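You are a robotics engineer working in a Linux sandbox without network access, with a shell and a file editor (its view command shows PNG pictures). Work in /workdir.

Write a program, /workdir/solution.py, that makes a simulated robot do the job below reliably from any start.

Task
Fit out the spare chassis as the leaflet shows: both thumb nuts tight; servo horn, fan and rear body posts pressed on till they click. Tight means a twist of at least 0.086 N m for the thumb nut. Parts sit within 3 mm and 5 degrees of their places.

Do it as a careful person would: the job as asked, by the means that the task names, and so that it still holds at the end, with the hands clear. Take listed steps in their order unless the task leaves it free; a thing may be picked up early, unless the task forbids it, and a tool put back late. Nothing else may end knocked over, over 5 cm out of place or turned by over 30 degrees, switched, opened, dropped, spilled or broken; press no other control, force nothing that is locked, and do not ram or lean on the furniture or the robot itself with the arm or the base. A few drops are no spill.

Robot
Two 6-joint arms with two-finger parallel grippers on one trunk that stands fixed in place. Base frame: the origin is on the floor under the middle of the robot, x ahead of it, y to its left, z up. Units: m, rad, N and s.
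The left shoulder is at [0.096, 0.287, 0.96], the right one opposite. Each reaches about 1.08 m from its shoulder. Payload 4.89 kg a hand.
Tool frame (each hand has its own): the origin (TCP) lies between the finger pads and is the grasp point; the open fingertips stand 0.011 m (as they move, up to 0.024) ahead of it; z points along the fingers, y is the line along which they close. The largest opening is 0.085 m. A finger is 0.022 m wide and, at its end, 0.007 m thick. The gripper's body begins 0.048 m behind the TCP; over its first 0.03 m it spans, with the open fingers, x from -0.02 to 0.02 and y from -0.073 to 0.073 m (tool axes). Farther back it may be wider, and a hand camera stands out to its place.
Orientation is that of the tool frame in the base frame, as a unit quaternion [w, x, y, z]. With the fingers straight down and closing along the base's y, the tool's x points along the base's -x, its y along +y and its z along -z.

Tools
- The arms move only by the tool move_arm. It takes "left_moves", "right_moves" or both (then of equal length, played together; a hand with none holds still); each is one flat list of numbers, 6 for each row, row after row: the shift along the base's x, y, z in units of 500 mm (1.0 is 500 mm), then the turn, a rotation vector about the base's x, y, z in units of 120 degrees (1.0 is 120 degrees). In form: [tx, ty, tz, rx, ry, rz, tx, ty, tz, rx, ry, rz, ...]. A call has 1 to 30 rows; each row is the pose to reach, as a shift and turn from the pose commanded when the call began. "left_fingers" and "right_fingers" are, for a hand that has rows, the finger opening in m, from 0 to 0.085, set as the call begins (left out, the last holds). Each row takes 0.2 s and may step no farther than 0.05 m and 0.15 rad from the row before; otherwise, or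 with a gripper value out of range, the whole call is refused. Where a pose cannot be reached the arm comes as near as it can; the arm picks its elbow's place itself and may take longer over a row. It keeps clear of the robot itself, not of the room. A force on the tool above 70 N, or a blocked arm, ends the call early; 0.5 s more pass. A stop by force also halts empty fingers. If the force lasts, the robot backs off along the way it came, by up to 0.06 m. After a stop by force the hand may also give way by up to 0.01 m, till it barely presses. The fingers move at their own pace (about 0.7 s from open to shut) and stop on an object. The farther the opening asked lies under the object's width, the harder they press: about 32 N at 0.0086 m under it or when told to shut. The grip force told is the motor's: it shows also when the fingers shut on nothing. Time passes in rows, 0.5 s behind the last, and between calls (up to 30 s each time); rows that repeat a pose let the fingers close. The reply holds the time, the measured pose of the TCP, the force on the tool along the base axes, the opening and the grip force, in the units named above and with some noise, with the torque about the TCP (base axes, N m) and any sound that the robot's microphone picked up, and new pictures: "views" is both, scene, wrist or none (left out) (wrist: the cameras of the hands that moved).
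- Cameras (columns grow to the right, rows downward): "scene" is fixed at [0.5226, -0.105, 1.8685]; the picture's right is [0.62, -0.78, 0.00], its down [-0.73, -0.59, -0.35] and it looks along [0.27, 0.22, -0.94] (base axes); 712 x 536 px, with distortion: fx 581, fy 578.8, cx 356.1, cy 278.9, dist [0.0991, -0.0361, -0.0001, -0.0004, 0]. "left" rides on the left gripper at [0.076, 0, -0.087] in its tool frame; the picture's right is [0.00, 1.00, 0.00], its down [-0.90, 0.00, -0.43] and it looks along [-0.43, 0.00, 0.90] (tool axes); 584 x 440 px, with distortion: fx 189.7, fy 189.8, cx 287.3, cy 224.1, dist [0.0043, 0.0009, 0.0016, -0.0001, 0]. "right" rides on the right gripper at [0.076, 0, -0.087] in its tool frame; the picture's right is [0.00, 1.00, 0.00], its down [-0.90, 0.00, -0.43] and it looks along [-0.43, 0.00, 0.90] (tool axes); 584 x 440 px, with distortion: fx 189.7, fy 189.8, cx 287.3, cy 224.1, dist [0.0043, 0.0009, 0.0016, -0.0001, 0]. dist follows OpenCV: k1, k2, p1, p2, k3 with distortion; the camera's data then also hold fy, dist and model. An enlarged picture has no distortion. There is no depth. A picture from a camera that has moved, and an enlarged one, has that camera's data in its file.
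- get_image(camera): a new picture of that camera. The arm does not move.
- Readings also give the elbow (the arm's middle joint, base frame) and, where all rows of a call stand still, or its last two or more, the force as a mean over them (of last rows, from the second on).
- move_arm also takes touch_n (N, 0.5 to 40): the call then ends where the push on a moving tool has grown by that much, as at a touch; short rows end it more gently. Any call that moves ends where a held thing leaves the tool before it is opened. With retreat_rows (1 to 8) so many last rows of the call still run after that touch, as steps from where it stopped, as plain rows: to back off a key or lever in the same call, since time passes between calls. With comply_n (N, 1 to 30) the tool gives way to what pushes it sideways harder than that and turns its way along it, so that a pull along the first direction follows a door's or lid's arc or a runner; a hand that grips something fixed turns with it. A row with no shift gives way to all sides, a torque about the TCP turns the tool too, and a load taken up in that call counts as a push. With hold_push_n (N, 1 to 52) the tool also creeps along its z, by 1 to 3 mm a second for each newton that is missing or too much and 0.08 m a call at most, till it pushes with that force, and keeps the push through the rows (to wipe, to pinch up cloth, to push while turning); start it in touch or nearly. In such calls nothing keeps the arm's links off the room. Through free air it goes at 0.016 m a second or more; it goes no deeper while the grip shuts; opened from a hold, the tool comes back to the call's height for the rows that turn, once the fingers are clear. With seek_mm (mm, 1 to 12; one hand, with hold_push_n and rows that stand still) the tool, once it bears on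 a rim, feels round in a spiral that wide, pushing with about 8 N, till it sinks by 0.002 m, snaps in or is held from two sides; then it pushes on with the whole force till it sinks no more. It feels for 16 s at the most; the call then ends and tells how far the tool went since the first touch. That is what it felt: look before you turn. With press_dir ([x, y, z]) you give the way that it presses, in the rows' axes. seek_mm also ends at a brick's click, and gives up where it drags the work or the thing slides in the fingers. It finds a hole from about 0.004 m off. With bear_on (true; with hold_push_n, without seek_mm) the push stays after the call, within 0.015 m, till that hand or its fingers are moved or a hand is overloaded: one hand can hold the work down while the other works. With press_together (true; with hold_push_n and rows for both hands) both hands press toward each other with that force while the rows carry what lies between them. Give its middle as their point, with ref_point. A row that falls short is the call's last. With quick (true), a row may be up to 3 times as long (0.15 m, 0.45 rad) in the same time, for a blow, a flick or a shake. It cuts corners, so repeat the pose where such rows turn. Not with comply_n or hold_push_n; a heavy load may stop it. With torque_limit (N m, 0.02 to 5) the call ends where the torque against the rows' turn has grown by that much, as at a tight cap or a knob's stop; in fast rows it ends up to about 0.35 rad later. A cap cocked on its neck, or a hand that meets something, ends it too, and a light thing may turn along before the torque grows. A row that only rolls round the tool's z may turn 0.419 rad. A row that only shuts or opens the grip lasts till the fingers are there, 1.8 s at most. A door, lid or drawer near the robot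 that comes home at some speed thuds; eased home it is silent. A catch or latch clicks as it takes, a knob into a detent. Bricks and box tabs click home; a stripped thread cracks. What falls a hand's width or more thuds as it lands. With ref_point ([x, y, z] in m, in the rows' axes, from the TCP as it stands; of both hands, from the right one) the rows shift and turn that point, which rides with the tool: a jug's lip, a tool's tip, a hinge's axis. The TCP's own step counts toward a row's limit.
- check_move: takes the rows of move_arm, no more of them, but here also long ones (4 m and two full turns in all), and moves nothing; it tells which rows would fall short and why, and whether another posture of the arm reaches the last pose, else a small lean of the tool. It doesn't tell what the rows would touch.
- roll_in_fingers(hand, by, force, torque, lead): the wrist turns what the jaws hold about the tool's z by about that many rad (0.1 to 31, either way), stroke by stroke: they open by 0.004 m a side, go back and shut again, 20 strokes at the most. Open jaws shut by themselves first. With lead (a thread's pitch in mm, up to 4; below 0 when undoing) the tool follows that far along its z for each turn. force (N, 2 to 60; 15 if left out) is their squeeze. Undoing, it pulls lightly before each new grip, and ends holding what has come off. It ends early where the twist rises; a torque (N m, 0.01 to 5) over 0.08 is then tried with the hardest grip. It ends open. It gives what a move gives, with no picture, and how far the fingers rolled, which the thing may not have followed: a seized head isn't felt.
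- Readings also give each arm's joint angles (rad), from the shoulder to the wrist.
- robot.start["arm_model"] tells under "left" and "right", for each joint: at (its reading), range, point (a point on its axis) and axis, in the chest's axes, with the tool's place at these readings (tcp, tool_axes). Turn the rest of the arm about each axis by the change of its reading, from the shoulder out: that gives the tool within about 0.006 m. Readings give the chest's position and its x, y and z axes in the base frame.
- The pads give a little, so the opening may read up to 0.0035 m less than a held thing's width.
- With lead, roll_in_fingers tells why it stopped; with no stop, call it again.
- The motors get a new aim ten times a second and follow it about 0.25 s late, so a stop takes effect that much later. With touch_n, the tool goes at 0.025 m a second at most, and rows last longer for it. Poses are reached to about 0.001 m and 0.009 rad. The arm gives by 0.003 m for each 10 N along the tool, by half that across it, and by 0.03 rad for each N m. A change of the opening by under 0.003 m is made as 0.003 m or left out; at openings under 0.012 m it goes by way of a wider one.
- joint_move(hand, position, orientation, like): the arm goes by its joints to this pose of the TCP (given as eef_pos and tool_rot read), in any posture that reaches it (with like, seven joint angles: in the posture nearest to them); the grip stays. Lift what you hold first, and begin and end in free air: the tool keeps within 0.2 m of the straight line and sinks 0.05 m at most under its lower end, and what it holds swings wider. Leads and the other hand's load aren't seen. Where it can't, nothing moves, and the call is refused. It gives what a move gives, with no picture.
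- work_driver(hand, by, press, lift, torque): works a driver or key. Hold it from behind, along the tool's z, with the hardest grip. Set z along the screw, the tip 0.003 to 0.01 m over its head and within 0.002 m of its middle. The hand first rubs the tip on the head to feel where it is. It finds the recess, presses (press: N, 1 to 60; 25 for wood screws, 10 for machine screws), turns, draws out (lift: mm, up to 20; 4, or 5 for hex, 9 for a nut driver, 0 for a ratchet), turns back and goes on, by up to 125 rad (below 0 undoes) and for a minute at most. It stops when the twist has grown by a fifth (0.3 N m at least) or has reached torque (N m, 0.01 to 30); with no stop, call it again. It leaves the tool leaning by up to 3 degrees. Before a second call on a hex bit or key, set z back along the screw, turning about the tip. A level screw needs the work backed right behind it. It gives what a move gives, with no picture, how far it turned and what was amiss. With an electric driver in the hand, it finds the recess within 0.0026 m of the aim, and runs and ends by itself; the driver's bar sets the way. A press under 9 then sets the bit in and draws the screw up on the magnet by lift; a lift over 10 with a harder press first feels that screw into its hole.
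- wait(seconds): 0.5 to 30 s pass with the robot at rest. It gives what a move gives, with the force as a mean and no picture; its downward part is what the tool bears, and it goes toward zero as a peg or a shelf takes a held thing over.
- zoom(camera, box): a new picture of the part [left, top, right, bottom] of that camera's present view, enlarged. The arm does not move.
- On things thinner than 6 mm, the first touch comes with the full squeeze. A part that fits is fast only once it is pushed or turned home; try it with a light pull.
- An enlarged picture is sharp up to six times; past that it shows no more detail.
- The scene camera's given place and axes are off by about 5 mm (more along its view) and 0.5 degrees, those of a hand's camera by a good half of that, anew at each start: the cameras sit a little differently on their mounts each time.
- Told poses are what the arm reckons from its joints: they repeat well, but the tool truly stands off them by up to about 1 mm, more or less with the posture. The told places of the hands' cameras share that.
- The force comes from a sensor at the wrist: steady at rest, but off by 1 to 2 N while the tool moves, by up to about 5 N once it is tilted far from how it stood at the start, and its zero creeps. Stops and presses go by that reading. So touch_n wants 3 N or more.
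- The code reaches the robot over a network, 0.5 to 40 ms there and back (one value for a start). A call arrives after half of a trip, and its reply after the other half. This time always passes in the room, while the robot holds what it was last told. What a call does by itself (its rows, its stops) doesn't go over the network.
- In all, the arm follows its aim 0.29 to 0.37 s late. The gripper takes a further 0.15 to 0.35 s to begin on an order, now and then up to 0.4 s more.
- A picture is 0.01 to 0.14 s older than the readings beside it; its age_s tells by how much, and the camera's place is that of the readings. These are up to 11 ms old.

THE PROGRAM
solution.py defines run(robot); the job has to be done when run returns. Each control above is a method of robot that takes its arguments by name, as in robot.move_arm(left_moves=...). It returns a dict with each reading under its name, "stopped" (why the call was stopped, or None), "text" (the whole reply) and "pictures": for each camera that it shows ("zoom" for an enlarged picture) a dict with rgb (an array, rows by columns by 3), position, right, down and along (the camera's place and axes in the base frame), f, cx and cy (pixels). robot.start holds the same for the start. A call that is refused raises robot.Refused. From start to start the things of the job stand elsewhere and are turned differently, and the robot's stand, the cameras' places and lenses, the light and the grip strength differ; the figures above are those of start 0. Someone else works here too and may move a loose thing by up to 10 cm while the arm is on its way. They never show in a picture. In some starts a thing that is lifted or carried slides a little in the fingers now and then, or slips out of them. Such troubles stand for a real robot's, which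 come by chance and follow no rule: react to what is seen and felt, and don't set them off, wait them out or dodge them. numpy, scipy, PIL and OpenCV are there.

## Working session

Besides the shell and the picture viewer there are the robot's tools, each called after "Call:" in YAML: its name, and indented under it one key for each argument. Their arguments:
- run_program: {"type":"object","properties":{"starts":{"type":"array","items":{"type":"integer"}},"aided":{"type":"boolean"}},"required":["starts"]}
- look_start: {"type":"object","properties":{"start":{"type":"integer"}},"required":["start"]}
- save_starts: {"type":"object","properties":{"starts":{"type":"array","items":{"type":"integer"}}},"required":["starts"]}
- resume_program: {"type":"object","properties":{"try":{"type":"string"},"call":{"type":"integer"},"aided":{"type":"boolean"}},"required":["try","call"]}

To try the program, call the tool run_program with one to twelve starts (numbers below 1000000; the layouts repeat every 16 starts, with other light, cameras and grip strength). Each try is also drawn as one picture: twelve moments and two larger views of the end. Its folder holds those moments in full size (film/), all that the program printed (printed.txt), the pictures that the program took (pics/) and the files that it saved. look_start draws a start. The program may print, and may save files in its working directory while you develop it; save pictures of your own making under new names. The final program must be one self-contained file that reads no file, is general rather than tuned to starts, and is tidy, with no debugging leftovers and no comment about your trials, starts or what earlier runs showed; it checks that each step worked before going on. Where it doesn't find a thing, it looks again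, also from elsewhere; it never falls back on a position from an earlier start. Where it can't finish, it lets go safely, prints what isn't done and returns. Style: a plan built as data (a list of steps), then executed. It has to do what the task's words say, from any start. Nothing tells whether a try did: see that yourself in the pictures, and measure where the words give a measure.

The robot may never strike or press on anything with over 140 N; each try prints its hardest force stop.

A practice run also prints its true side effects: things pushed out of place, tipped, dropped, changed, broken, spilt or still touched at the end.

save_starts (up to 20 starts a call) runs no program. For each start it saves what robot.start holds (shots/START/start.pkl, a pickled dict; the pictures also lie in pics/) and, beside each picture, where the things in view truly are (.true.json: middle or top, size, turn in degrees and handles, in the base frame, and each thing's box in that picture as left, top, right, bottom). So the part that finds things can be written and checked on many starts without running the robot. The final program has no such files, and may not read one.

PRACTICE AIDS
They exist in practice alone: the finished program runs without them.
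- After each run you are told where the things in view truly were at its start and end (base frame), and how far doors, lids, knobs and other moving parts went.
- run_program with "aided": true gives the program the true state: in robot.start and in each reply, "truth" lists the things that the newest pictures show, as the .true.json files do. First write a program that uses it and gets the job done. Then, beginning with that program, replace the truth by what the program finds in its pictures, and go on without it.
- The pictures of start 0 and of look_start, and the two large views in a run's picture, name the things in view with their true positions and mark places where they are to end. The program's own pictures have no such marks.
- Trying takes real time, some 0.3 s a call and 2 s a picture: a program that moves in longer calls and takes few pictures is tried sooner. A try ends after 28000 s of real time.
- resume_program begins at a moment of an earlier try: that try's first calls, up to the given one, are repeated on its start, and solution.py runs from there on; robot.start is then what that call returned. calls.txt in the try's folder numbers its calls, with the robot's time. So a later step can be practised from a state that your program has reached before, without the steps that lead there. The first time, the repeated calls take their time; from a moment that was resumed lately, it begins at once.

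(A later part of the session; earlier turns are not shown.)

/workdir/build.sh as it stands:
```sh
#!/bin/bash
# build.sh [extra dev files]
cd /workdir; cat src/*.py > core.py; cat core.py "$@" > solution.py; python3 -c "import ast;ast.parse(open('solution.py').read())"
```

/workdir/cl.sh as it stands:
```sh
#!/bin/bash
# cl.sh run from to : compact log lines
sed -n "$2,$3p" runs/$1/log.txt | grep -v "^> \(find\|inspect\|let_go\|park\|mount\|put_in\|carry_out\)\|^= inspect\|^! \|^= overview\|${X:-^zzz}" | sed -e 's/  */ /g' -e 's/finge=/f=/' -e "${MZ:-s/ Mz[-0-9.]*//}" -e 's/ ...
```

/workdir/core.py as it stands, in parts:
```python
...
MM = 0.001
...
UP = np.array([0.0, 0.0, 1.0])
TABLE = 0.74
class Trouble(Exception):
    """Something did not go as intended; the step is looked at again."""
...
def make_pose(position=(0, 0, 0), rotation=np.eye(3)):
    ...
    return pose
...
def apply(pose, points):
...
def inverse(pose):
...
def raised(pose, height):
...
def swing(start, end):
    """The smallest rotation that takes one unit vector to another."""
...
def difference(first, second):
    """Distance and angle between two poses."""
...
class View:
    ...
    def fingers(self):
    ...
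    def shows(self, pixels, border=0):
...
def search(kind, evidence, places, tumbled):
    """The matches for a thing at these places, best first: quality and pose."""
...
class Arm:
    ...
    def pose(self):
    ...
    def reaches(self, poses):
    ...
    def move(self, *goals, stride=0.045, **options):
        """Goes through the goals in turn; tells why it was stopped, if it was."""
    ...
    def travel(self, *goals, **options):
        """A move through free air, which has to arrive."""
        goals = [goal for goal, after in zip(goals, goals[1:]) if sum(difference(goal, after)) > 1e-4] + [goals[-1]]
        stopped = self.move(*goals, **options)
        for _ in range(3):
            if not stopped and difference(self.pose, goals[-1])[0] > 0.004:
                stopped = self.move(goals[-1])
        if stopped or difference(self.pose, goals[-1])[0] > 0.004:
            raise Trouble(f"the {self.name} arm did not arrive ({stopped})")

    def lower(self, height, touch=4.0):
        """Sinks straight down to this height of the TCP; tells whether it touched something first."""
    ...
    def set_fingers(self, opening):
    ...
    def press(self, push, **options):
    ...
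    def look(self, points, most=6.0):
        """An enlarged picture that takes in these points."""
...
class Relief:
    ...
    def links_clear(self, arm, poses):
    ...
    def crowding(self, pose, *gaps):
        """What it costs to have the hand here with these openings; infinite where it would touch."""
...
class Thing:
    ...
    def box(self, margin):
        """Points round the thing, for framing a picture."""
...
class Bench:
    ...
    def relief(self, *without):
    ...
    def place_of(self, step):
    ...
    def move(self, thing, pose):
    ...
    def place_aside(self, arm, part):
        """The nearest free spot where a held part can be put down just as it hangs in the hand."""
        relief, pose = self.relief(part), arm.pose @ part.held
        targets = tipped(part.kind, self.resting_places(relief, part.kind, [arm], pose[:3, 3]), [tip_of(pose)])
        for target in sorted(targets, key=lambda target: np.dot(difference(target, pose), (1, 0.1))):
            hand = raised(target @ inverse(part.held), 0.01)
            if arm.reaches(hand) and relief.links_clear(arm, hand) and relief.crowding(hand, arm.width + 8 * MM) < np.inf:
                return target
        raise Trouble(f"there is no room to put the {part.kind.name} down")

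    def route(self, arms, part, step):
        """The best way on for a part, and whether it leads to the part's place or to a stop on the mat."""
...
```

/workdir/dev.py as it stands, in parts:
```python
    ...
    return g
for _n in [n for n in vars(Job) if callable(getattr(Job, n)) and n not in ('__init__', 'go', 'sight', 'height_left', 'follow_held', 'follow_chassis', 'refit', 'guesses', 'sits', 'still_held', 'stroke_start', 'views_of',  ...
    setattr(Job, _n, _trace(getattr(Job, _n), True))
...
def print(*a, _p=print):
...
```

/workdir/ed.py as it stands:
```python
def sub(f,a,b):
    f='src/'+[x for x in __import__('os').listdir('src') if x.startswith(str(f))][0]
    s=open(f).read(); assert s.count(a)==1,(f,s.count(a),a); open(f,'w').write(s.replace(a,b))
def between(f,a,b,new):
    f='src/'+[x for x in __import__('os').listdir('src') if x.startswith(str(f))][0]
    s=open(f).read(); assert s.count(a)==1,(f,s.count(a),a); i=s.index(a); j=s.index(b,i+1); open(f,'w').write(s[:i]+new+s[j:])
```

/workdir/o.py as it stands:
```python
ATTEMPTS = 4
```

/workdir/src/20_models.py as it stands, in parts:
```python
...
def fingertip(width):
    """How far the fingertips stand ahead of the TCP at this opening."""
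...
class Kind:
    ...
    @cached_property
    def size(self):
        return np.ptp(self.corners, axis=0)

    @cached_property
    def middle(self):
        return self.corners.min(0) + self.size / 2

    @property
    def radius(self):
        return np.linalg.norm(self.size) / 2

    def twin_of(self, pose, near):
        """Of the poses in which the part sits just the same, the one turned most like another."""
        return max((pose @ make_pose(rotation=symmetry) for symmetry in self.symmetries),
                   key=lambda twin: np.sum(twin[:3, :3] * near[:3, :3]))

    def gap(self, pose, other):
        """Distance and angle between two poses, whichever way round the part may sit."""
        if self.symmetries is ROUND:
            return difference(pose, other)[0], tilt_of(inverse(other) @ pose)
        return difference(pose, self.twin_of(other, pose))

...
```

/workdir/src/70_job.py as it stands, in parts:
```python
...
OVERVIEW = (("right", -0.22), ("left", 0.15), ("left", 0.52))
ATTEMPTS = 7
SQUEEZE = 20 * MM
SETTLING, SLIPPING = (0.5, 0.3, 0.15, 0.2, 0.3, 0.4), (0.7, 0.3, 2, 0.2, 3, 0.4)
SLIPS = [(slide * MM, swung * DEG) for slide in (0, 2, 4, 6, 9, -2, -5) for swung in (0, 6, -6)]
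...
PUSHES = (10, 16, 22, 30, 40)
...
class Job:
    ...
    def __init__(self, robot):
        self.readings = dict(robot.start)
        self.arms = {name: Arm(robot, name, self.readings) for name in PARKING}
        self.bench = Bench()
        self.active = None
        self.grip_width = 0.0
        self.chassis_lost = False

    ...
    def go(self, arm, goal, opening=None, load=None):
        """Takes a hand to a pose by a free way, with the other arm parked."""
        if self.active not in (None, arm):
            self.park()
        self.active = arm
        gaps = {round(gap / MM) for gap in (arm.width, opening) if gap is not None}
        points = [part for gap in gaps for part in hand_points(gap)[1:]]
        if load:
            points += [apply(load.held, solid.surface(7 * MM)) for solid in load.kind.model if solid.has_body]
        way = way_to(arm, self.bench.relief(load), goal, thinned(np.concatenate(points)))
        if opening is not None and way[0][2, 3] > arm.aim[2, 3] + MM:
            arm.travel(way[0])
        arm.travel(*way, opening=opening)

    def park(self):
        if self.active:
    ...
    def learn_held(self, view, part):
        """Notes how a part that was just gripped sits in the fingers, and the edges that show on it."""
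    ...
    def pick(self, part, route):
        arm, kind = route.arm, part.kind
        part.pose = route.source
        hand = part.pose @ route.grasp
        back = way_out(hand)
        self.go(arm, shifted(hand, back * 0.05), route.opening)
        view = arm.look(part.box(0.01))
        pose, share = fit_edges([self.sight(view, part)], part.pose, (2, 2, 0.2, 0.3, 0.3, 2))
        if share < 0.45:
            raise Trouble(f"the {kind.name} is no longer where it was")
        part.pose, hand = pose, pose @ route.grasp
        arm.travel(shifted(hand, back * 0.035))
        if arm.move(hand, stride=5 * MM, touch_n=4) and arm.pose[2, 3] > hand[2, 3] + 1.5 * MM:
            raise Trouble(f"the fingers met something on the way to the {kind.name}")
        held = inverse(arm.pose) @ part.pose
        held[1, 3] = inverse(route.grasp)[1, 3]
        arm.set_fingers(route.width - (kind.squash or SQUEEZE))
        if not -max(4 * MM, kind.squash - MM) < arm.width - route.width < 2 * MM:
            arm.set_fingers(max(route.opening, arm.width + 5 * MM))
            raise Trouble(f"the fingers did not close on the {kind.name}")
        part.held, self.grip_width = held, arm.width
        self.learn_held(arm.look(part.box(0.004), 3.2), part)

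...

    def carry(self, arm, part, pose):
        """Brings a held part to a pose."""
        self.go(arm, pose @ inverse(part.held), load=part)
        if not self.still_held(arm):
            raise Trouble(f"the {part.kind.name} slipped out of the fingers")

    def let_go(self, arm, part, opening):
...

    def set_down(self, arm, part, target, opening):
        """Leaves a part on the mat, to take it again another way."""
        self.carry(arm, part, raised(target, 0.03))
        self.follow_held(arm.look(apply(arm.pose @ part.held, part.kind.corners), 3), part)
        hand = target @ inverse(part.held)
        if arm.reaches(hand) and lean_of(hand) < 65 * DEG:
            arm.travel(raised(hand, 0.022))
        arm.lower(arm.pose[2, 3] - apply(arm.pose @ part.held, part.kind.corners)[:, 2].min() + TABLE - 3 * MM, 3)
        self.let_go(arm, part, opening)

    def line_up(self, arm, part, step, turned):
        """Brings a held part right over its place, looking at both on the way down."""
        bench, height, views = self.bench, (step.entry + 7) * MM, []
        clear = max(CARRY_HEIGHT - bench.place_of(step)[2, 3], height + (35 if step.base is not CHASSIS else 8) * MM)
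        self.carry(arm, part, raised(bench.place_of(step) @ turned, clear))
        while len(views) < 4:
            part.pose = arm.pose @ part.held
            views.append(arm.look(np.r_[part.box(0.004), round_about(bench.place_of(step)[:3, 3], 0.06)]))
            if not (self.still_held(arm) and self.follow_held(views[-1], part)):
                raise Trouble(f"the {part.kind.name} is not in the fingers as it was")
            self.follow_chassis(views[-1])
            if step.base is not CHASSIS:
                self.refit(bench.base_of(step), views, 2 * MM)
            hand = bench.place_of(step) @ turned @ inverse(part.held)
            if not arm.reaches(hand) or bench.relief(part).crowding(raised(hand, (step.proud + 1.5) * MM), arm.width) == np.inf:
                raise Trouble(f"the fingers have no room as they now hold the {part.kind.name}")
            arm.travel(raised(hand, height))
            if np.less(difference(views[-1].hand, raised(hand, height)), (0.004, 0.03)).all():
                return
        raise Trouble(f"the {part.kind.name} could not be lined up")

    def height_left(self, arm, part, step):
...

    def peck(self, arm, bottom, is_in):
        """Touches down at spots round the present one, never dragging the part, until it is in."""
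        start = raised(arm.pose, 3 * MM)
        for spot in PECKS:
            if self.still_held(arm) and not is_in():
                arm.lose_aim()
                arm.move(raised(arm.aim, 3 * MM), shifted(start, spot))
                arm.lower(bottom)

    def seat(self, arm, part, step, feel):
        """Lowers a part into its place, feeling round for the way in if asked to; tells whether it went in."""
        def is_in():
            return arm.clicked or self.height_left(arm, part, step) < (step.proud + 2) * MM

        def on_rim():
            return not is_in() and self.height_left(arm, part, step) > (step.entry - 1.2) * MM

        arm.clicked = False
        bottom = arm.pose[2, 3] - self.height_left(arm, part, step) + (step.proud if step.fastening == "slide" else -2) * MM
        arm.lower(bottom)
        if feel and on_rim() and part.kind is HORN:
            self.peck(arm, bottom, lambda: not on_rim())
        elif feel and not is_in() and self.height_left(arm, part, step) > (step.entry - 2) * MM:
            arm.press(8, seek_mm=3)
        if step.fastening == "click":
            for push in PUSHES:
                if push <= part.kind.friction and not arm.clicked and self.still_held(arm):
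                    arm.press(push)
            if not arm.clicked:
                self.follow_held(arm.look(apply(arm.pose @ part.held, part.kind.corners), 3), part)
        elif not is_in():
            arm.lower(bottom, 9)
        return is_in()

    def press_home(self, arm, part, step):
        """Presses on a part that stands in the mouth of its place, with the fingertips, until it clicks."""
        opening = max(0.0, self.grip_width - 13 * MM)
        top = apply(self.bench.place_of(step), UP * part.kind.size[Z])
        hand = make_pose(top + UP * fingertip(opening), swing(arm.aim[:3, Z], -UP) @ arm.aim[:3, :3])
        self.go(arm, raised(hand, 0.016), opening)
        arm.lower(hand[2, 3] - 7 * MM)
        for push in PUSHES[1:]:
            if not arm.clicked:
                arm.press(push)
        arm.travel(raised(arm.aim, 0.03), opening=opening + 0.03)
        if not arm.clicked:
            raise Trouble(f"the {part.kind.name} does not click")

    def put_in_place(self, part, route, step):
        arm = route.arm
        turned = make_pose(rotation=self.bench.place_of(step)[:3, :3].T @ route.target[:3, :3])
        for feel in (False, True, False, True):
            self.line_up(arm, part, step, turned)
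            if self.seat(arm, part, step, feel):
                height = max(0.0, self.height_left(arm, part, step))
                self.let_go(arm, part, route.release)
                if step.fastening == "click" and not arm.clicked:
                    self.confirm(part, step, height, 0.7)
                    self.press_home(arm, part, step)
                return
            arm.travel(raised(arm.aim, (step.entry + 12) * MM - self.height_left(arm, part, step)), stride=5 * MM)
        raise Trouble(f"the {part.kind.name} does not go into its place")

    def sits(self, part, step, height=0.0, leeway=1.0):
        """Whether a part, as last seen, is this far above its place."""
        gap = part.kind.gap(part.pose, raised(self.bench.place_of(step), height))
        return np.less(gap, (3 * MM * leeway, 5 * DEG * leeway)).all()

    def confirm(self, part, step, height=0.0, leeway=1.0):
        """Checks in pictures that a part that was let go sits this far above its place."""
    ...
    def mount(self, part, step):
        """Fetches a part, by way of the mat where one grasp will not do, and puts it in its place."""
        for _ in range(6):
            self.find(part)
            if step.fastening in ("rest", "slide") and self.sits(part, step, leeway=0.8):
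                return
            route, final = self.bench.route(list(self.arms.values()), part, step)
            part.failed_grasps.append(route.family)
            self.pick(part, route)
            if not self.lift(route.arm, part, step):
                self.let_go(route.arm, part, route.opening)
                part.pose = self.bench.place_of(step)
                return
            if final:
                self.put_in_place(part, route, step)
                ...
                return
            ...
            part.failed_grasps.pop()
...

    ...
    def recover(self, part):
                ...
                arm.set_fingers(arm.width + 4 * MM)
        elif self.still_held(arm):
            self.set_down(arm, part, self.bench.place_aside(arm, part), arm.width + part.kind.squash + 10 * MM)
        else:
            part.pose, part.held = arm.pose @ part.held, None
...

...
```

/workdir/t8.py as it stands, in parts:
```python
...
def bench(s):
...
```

```bash
cd /workdir && cat > w1.py <<'E'
import re,glob,collections,numpy as np
D=collections.defaultdict(list); E=collections.defaultdict(list)
for f in glob.glob('runs/02[678]_start*/log.txt'):
    L=open(f).read().split('\n')
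    calls=[(i,l) for i,l in enumerate(L) if l.startswith('  #')]
    F=lambda l: float(re.search(r'F\[\s*\S+\s+\S+\s+([-0-9.]+)',l).group(1))
    for i,l in enumerate(L):
        if l.startswith('> lift'):
            b=[c for j,c in calls if j<i][-3:]; a=[c for j,c in calls if j>i][0]
            if 'left the tool' in a: continue
            n=' '.join(l.split()[3:5])
            D[n].append(F(b[1])-F(a)); E[n].append(F(b[2])-F(b[1]))
for n,v in D.items(): print(n,len(v),'weight %.1f sd %.1f max %.1f'%(np.mean(v),np.std(v),max(v)),'grip push %.1f max %.1f'%(np.mean(E[n]),max(E[n])))
E
python3 w1.py; n=$(grep -n "STATE 10" runs/028_start36/log.txt | cut -d: -f1); W=130 X="^ *view\|^ *~\|^ *fit refit" ./cl.sh 028_start36 $((n+38)) $((n+72))
```

```text
steering servo 27 weight 1.1 sd 0.5 max 1.9 grip push 0.1 max 0.7
servo horn 27 weight 0.6 sd 0.4 max 1.3 grip push 0.0 max 0.8
speed control 31 weight 1.0 sd 0.4 max 1.7 grip push 0.4 max 1.8
receiver receiver 26 weight 0.7 sd 0.3 max 1.4 grip push 0.0 max 0.5
fan fan 32 weight 0.6 sd 0.5 max 1.9 grip push 0.1 max 2.3
battery pack 51 weight 2.5 sd 0.5 max 4.2 grip push 0.4 max 2.2
battery strap 24 weight 1.0 sd 0.5 max 1.9 grip push 0.6 max 2.7
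thumb nut 50 weight 0.7 sd 0.5 max 2.0 grip push 0.1 max 2.6
foam bumper 37 weight 0.6 sd 0.5 max 2.2 grip push 1.7 max 3.4
bumper plate 25 weight 0.6 sd 0.5 max 1.4 grip push 0.4 max 3.1
body post 39 weight 0.6 sd 0.4 max 1.9 grip push 0.1 max 0.7
 #782 1466s m23 touch=4.0 -> [762.3 217.4 850.7] F[-0.8 0. 0.7] w35.3 g6 TOUCH 
 left 69.8
 #783 1468s m21 touch=9 -> [762.5 217.1 847.9] F[-0.9 -1.1 0.6] w35.3 g6 TOUCH 
 left 67.0
= seat left bumper bumper False -> False 
 #784 1469s m3 -> [762.5 217.8 862.1] F[-1. -0.2 0.4] w35.7 g6 
> line_up left bumper bumper [0. 0. 0.] T0.0 y0.0
 #785 1470s m2 -> [762.8 218.1 865.6] F[-0.7 -0.5 -0.3] w35.7 g6 
 held bumper 0.70/0.71 d[0.01 0.13 0.03] r[ 0.01 -0.1 -0.07]
 #788 1473s m1 -> [762.8 218. 857.5] F[-1.1 -0.4 0.1] w35.7 g5 
 held bumper 0.70/0.70 d[-0.04 0.01 0.01] r[ 0. -0.07 -0.01]
 #791 1476s m1 -> [762.7 218. 857.3] F[-1.3 -0.8 -0.1] w35.7 g6 
> seat left bumper bumper True
 left 76.4
 #792 1478s m23 touch=4.0 -> [762.3 217.8 848.8] F[-0.9 -0.4 1.5] w35.7 g6 TOUCH 
 left 67.9
 #793 1484s m4 hold_=8 seek_=3 -> [762.6 215.7 829.5] L1 F[-0.5 -0.2 0.4] w42.4 g24 stopped in row 4 (left hand): it sank and bear
 left 48.6
 #794 1486s m14 touch=9 -> [762.6 215.8 829.2] L1 F[-1.4 -0.3 0.9] w42.4 g24 TOUCH 
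 left 48.3
= seat left bumper bumper True -> False 
 #795 1488s m7 -> [762.5 215.7 861.4] F[-0.5 -2.1 -9. ] w42.4 g24 
> line_up left bumper bumper [0. 0. 0.] T0.0 y0.0
 #796 1489s m2 -> [762.6 217.5 865.4] L1 F[-1.7 -2.8 -7.9] w42.4 g24 
 held bumper 0.16/0.26 d[0. 0. 0.] r[0. 0. 0.]
PRINT At the bumper: the bumper is not in the fingers as it was.
> recover bumper
```

```bash
cd /workdir && rm -rf old/src_5 && cp -r src old/src_5 && cat > e1.py <<'E'
from ed import *
sub(40,'''    @property
    def force(self):''','''    @property
    def squeezing(self):
        """Whether there is anything between the fingers."""
        return self.readings[self.name + "_grasp_force"] > 1.5 and self.width > MM

    @property
    def force(self):''')
sub(40,'''            if not stopped and difference(self.pose, goals[-1])[0] > 0.004:
''','''            if not stopped and difference(self.pose, goals[-1])[0] > 0.004 and np.linalg.norm(self.force) < 10:
''')
sub(60,'''            hand = raised(target @ inverse(part.held), 0.01)
            if arm.reaches(hand) and relief.links_clear(arm, hand) and relief.crowding(hand, arm.width + 8 * MM) < np.inf:
                return target
''','''            hand = raised(target @ inverse(part.held), 0.01)
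            if (arm.reaches(hand) and arm.reaches(raised(hand, 0.08)) and relief.links_clear(arm, hand)
                    and relief.crowding(hand, arm.width + 8 * MM) < np.inf):
                return target
''')
sub(70,'ATTEMPTS = 7\nSQUEEZE = 20 * MM\n','ATTEMPTS = 12\nSQUEEZE = 20 * MM\nHEAVIEST_PART = 5.0\n')
sub(70,'''        self.grip_width = 0.0
''','''        self.grip_width, self.idle_force = 0.0, np.zeros(3)
''')
sub(70,'''        arm.travel(*way, opening=opening)
''','''        arm.travel(*way, opening=opening)
        self.idle_force = arm.force
''')
between(70,'''        if not -max(4 * MM, kind.squash - MM) <''','''    def carry(''','''        view = arm.look(part.box(0.004), 3.2)
        if not (arm.squeezing and -4 * MM - kind.squash < arm.width - route.width < 2 * MM):
            arm.set_fingers(max(route.opening, arm.width + 5 * MM))
            raise Trouble(f"the fingers did not close on the {kind.name}")
        part.held, self.grip_width = held, arm.width
        self.learn_held(view, part)

    def still_held(self, arm, part):
        return arm.squeezing and (part.kind.squash or arm.width > self.grip_width - 1.5 * MM)

    def is_fast(self, arm, part, step):
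        """Whether a gripped part has already clicked or been screwed into its place, as a light pull shows."""
        at_place = np.linalg.norm(part.middle - apply(self.bench.place_of(step), part.kind.middle)) < 7 * MM
        return (at_place and step.fastening in ("click", "screw")
                and arm.move(raised(arm.aim, 0.01), stride=3 * MM, touch_n=4) and self.still_held(arm, part))

    def lift(self, arm, part, height):
        """Lifts a gripped part; tells whether it came. One that is caught, or tips in the fingers, is lowered again."""
        start = arm.pose[2, 3]
        arm.travel(raised(arm.aim, height), stride=5 * MM)
        came = self.still_held(arm, part) and self.idle_force[2] - arm.force[2] < HEAVIEST_PART
        if not came:
            arm.lower(start)
        return came

''')
sub(70,'''        if not self.still_held(arm):
            raise Trouble(f"the {part.kind.name} slipped out of the fingers")''','''        if not self.still_held(arm, part):
            raise Trouble(f"the {part.kind.name} slipped in the fingers")''')
sub(70,'''    def set_down(self, arm, part, target, opening):''','''    def touch_down(self, arm, part, opening):
        """Lowers a part by feel on to the mat below it, and lets go."""
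        arm.lower(arm.pose[2, 3] - apply(arm.pose @ part.held, part.kind.corners)[:, 2].min() + TABLE - 3 * MM, 3)
        self.let_go(arm, part, opening)

    def set_down(self, arm, part, target, opening):''')
sub(70,'''            arm.travel(raised(hand, 0.022))
        arm.lower(arm.pose[2, 3] - apply(arm.pose @ part.held, part.kind.corners)[:, 2].min() + TABLE - 3 * MM, 3)
        self.let_go(arm, part, opening)
''','''            arm.travel(raised(hand, 0.022))
        self.touch_down(arm, part, opening)
''')
sub(70,'if not (self.still_held(arm) and self.follow_held','if not (self.still_held(arm, part) and self.follow_held')
sub(70,'def peck(self, arm, bottom, is_in):','def peck(self, arm, part, bottom, is_in):')
sub(70,'if self.still_held(arm) and not is_in():','if self.still_held(arm, part) and not is_in():')
sub(70,'self.peck(arm, bottom,','self.peck(arm, part, bottom,')
sub(70,'not arm.clicked and self.still_held(arm):','not arm.clicked and self.still_held(arm, part):')
between(70,'''            arm.lower(bottom, 9)
''','''    def sits(''','''            arm.lower(bottom, 9)
        return is_in() or (step.fastening == "slide" and self.height_left(arm, part, step) < (step.entry - 8) * MM)

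    def press_home(self, arm, part, step, height):
        """Presses with the fingertips on a part that stands this high in its place, until it is down or clicks."""
        opening, clicks = max(0.0, self.grip_width - 13 * MM), step.fastening == "click"
        top = apply(self.bench.place_of(step), UP * part.kind.size[Z])
        hand = make_pose(top + UP * fingertip(opening), swing(arm.aim[:3, Z], -UP) @ arm.aim[:3, :3])
        self.go(arm, raised(hand, height + 0.014), opening)
        arm.lower(hand[2, 3] - 7 * MM, 4 if clicks else 10)
        for push in PUSHES[1:]:
            if clicks and not arm.clicked:
                arm.press(push)
        arm.travel(raised(arm.aim, 0.03), opening=opening + 0.01 + 0.02 * clicks)
        if clicks and not arm.clicked:
            raise Trouble(f"the {part.kind.name} does not click")

    def put_in_place(self, part, route, step):
        arm = route.arm
        turned = make_pose(rotation=self.bench.place_of(step)[:3, :3].T @ route.target[:3, :3])
        for feel in (False, True, False, True):
            self.line_up(arm, part, step, turned)
            if self.seat(arm, part, step, feel):
                break
            if not self.lift(arm, part, (step.entry + 12) * MM - self.height_left(arm, part, step)):
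                break
        else:
            raise Trouble(f"the {part.kind.name} does not go into its place")
        height = max(0.0, self.height_left(arm, part, step))
        self.let_go(arm, part, route.release)
        if step.fastening == "click" and not arm.clicked:
            self.confirm(part, step, height, 0.7)
            self.press_home(arm, part, step, height)
        elif step.fastening == "slide" and (step.proud + 3) * MM < height < (step.entry - 8) * MM:
            self.press_home(arm, part, step, height)

''')
sub(70,'''            if not self.lift(route.arm, part, step):
                self.let_go(route.arm, part, route.opening)
                part.pose = self.bench.place_of(step)
                return
''','''            if self.is_fast(route.arm, part, step):
                self.let_go(route.arm, part, route.opening)
                part.pose = self.bench.place_of(step)
                return
            if not self.lift(route.arm, part, 0.015):
                self.let_go(route.arm, part, route.opening)
                raise Trouble(f"the {part.kind.name} did not come up as it was gripped")
''')
sub(70,'''        elif self.still_held(arm):
            self.set_down(arm, part, self.bench.place_aside(arm, part), arm.width + part.kind.squash + 10 * MM)
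''','''        elif arm.squeezing:
            self.go(arm, raised(self.bench.place_aside(arm, part), 0.08) @ inverse(part.held), load=part)
            self.touch_down(arm, part, max(arm.width, self.grip_width) + part.kind.squash + 10 * MM)
''')
E
python3 e1.py && grep -n "still_held(" src/70_job.py | cut -c1-120; sed -i "s/'still_held', /'still_held', 'is_fast', 'touch_down', /" dev.py; ./build.sh dev.py o.py; grep -n "STATE 10\|STATE 2 " runs/028_start36/log.txt runs/028_start48/log.txt runs/028_start50/log.txt runs/028_start49/log.txt
```

```text
246:    def still_held(self, arm, part):
253:                and arm.move(raised(arm.aim, 0.01), stride=3 * MM, touch_n=4) and self.still_held(arm, part))
259:        came = self.still_held(arm, part) and self.idle_force[2] - arm.force[2] < HEAVIEST_PART
267:        if not self.still_held(arm, part):
297:            if not (self.still_held(arm, part) and self.follow_held(views[-1], part)):
317:            if self.still_held(arm, part) and not is_in():
339:                if push <= part.kind.friction and not arm.clicked and self.still_held(arm, part):
runs/028_start36/log.txt:214:STATE 2 call 131
runs/028_start36/log.txt:1086:STATE 10 call 758
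runs/028_start48/log.txt:223:STATE 2 call 137
runs/028_start48/log.txt:899:STATE 10 call 619
runs/028_start50/log.txt:244:STATE 2 call 151
runs/028_start49/log.txt:213:STATE 2 call 128
runs/028_start49/log.txt:945:STATE 10 call 633
```

```bash
cd /workdir && python3 - <<'E'
from ed import *
sub(70,'''        if not came:
            arm.lower(start)''','''        if arm.squeezing and not came:
            arm.lower(start)''')
E
echo "ATTEMPTS = 8" > o.py; ./build.sh dev.py o.py; python3 -m pyflakes core.py 2>/dev/null | head
```

```text
(no output)
```

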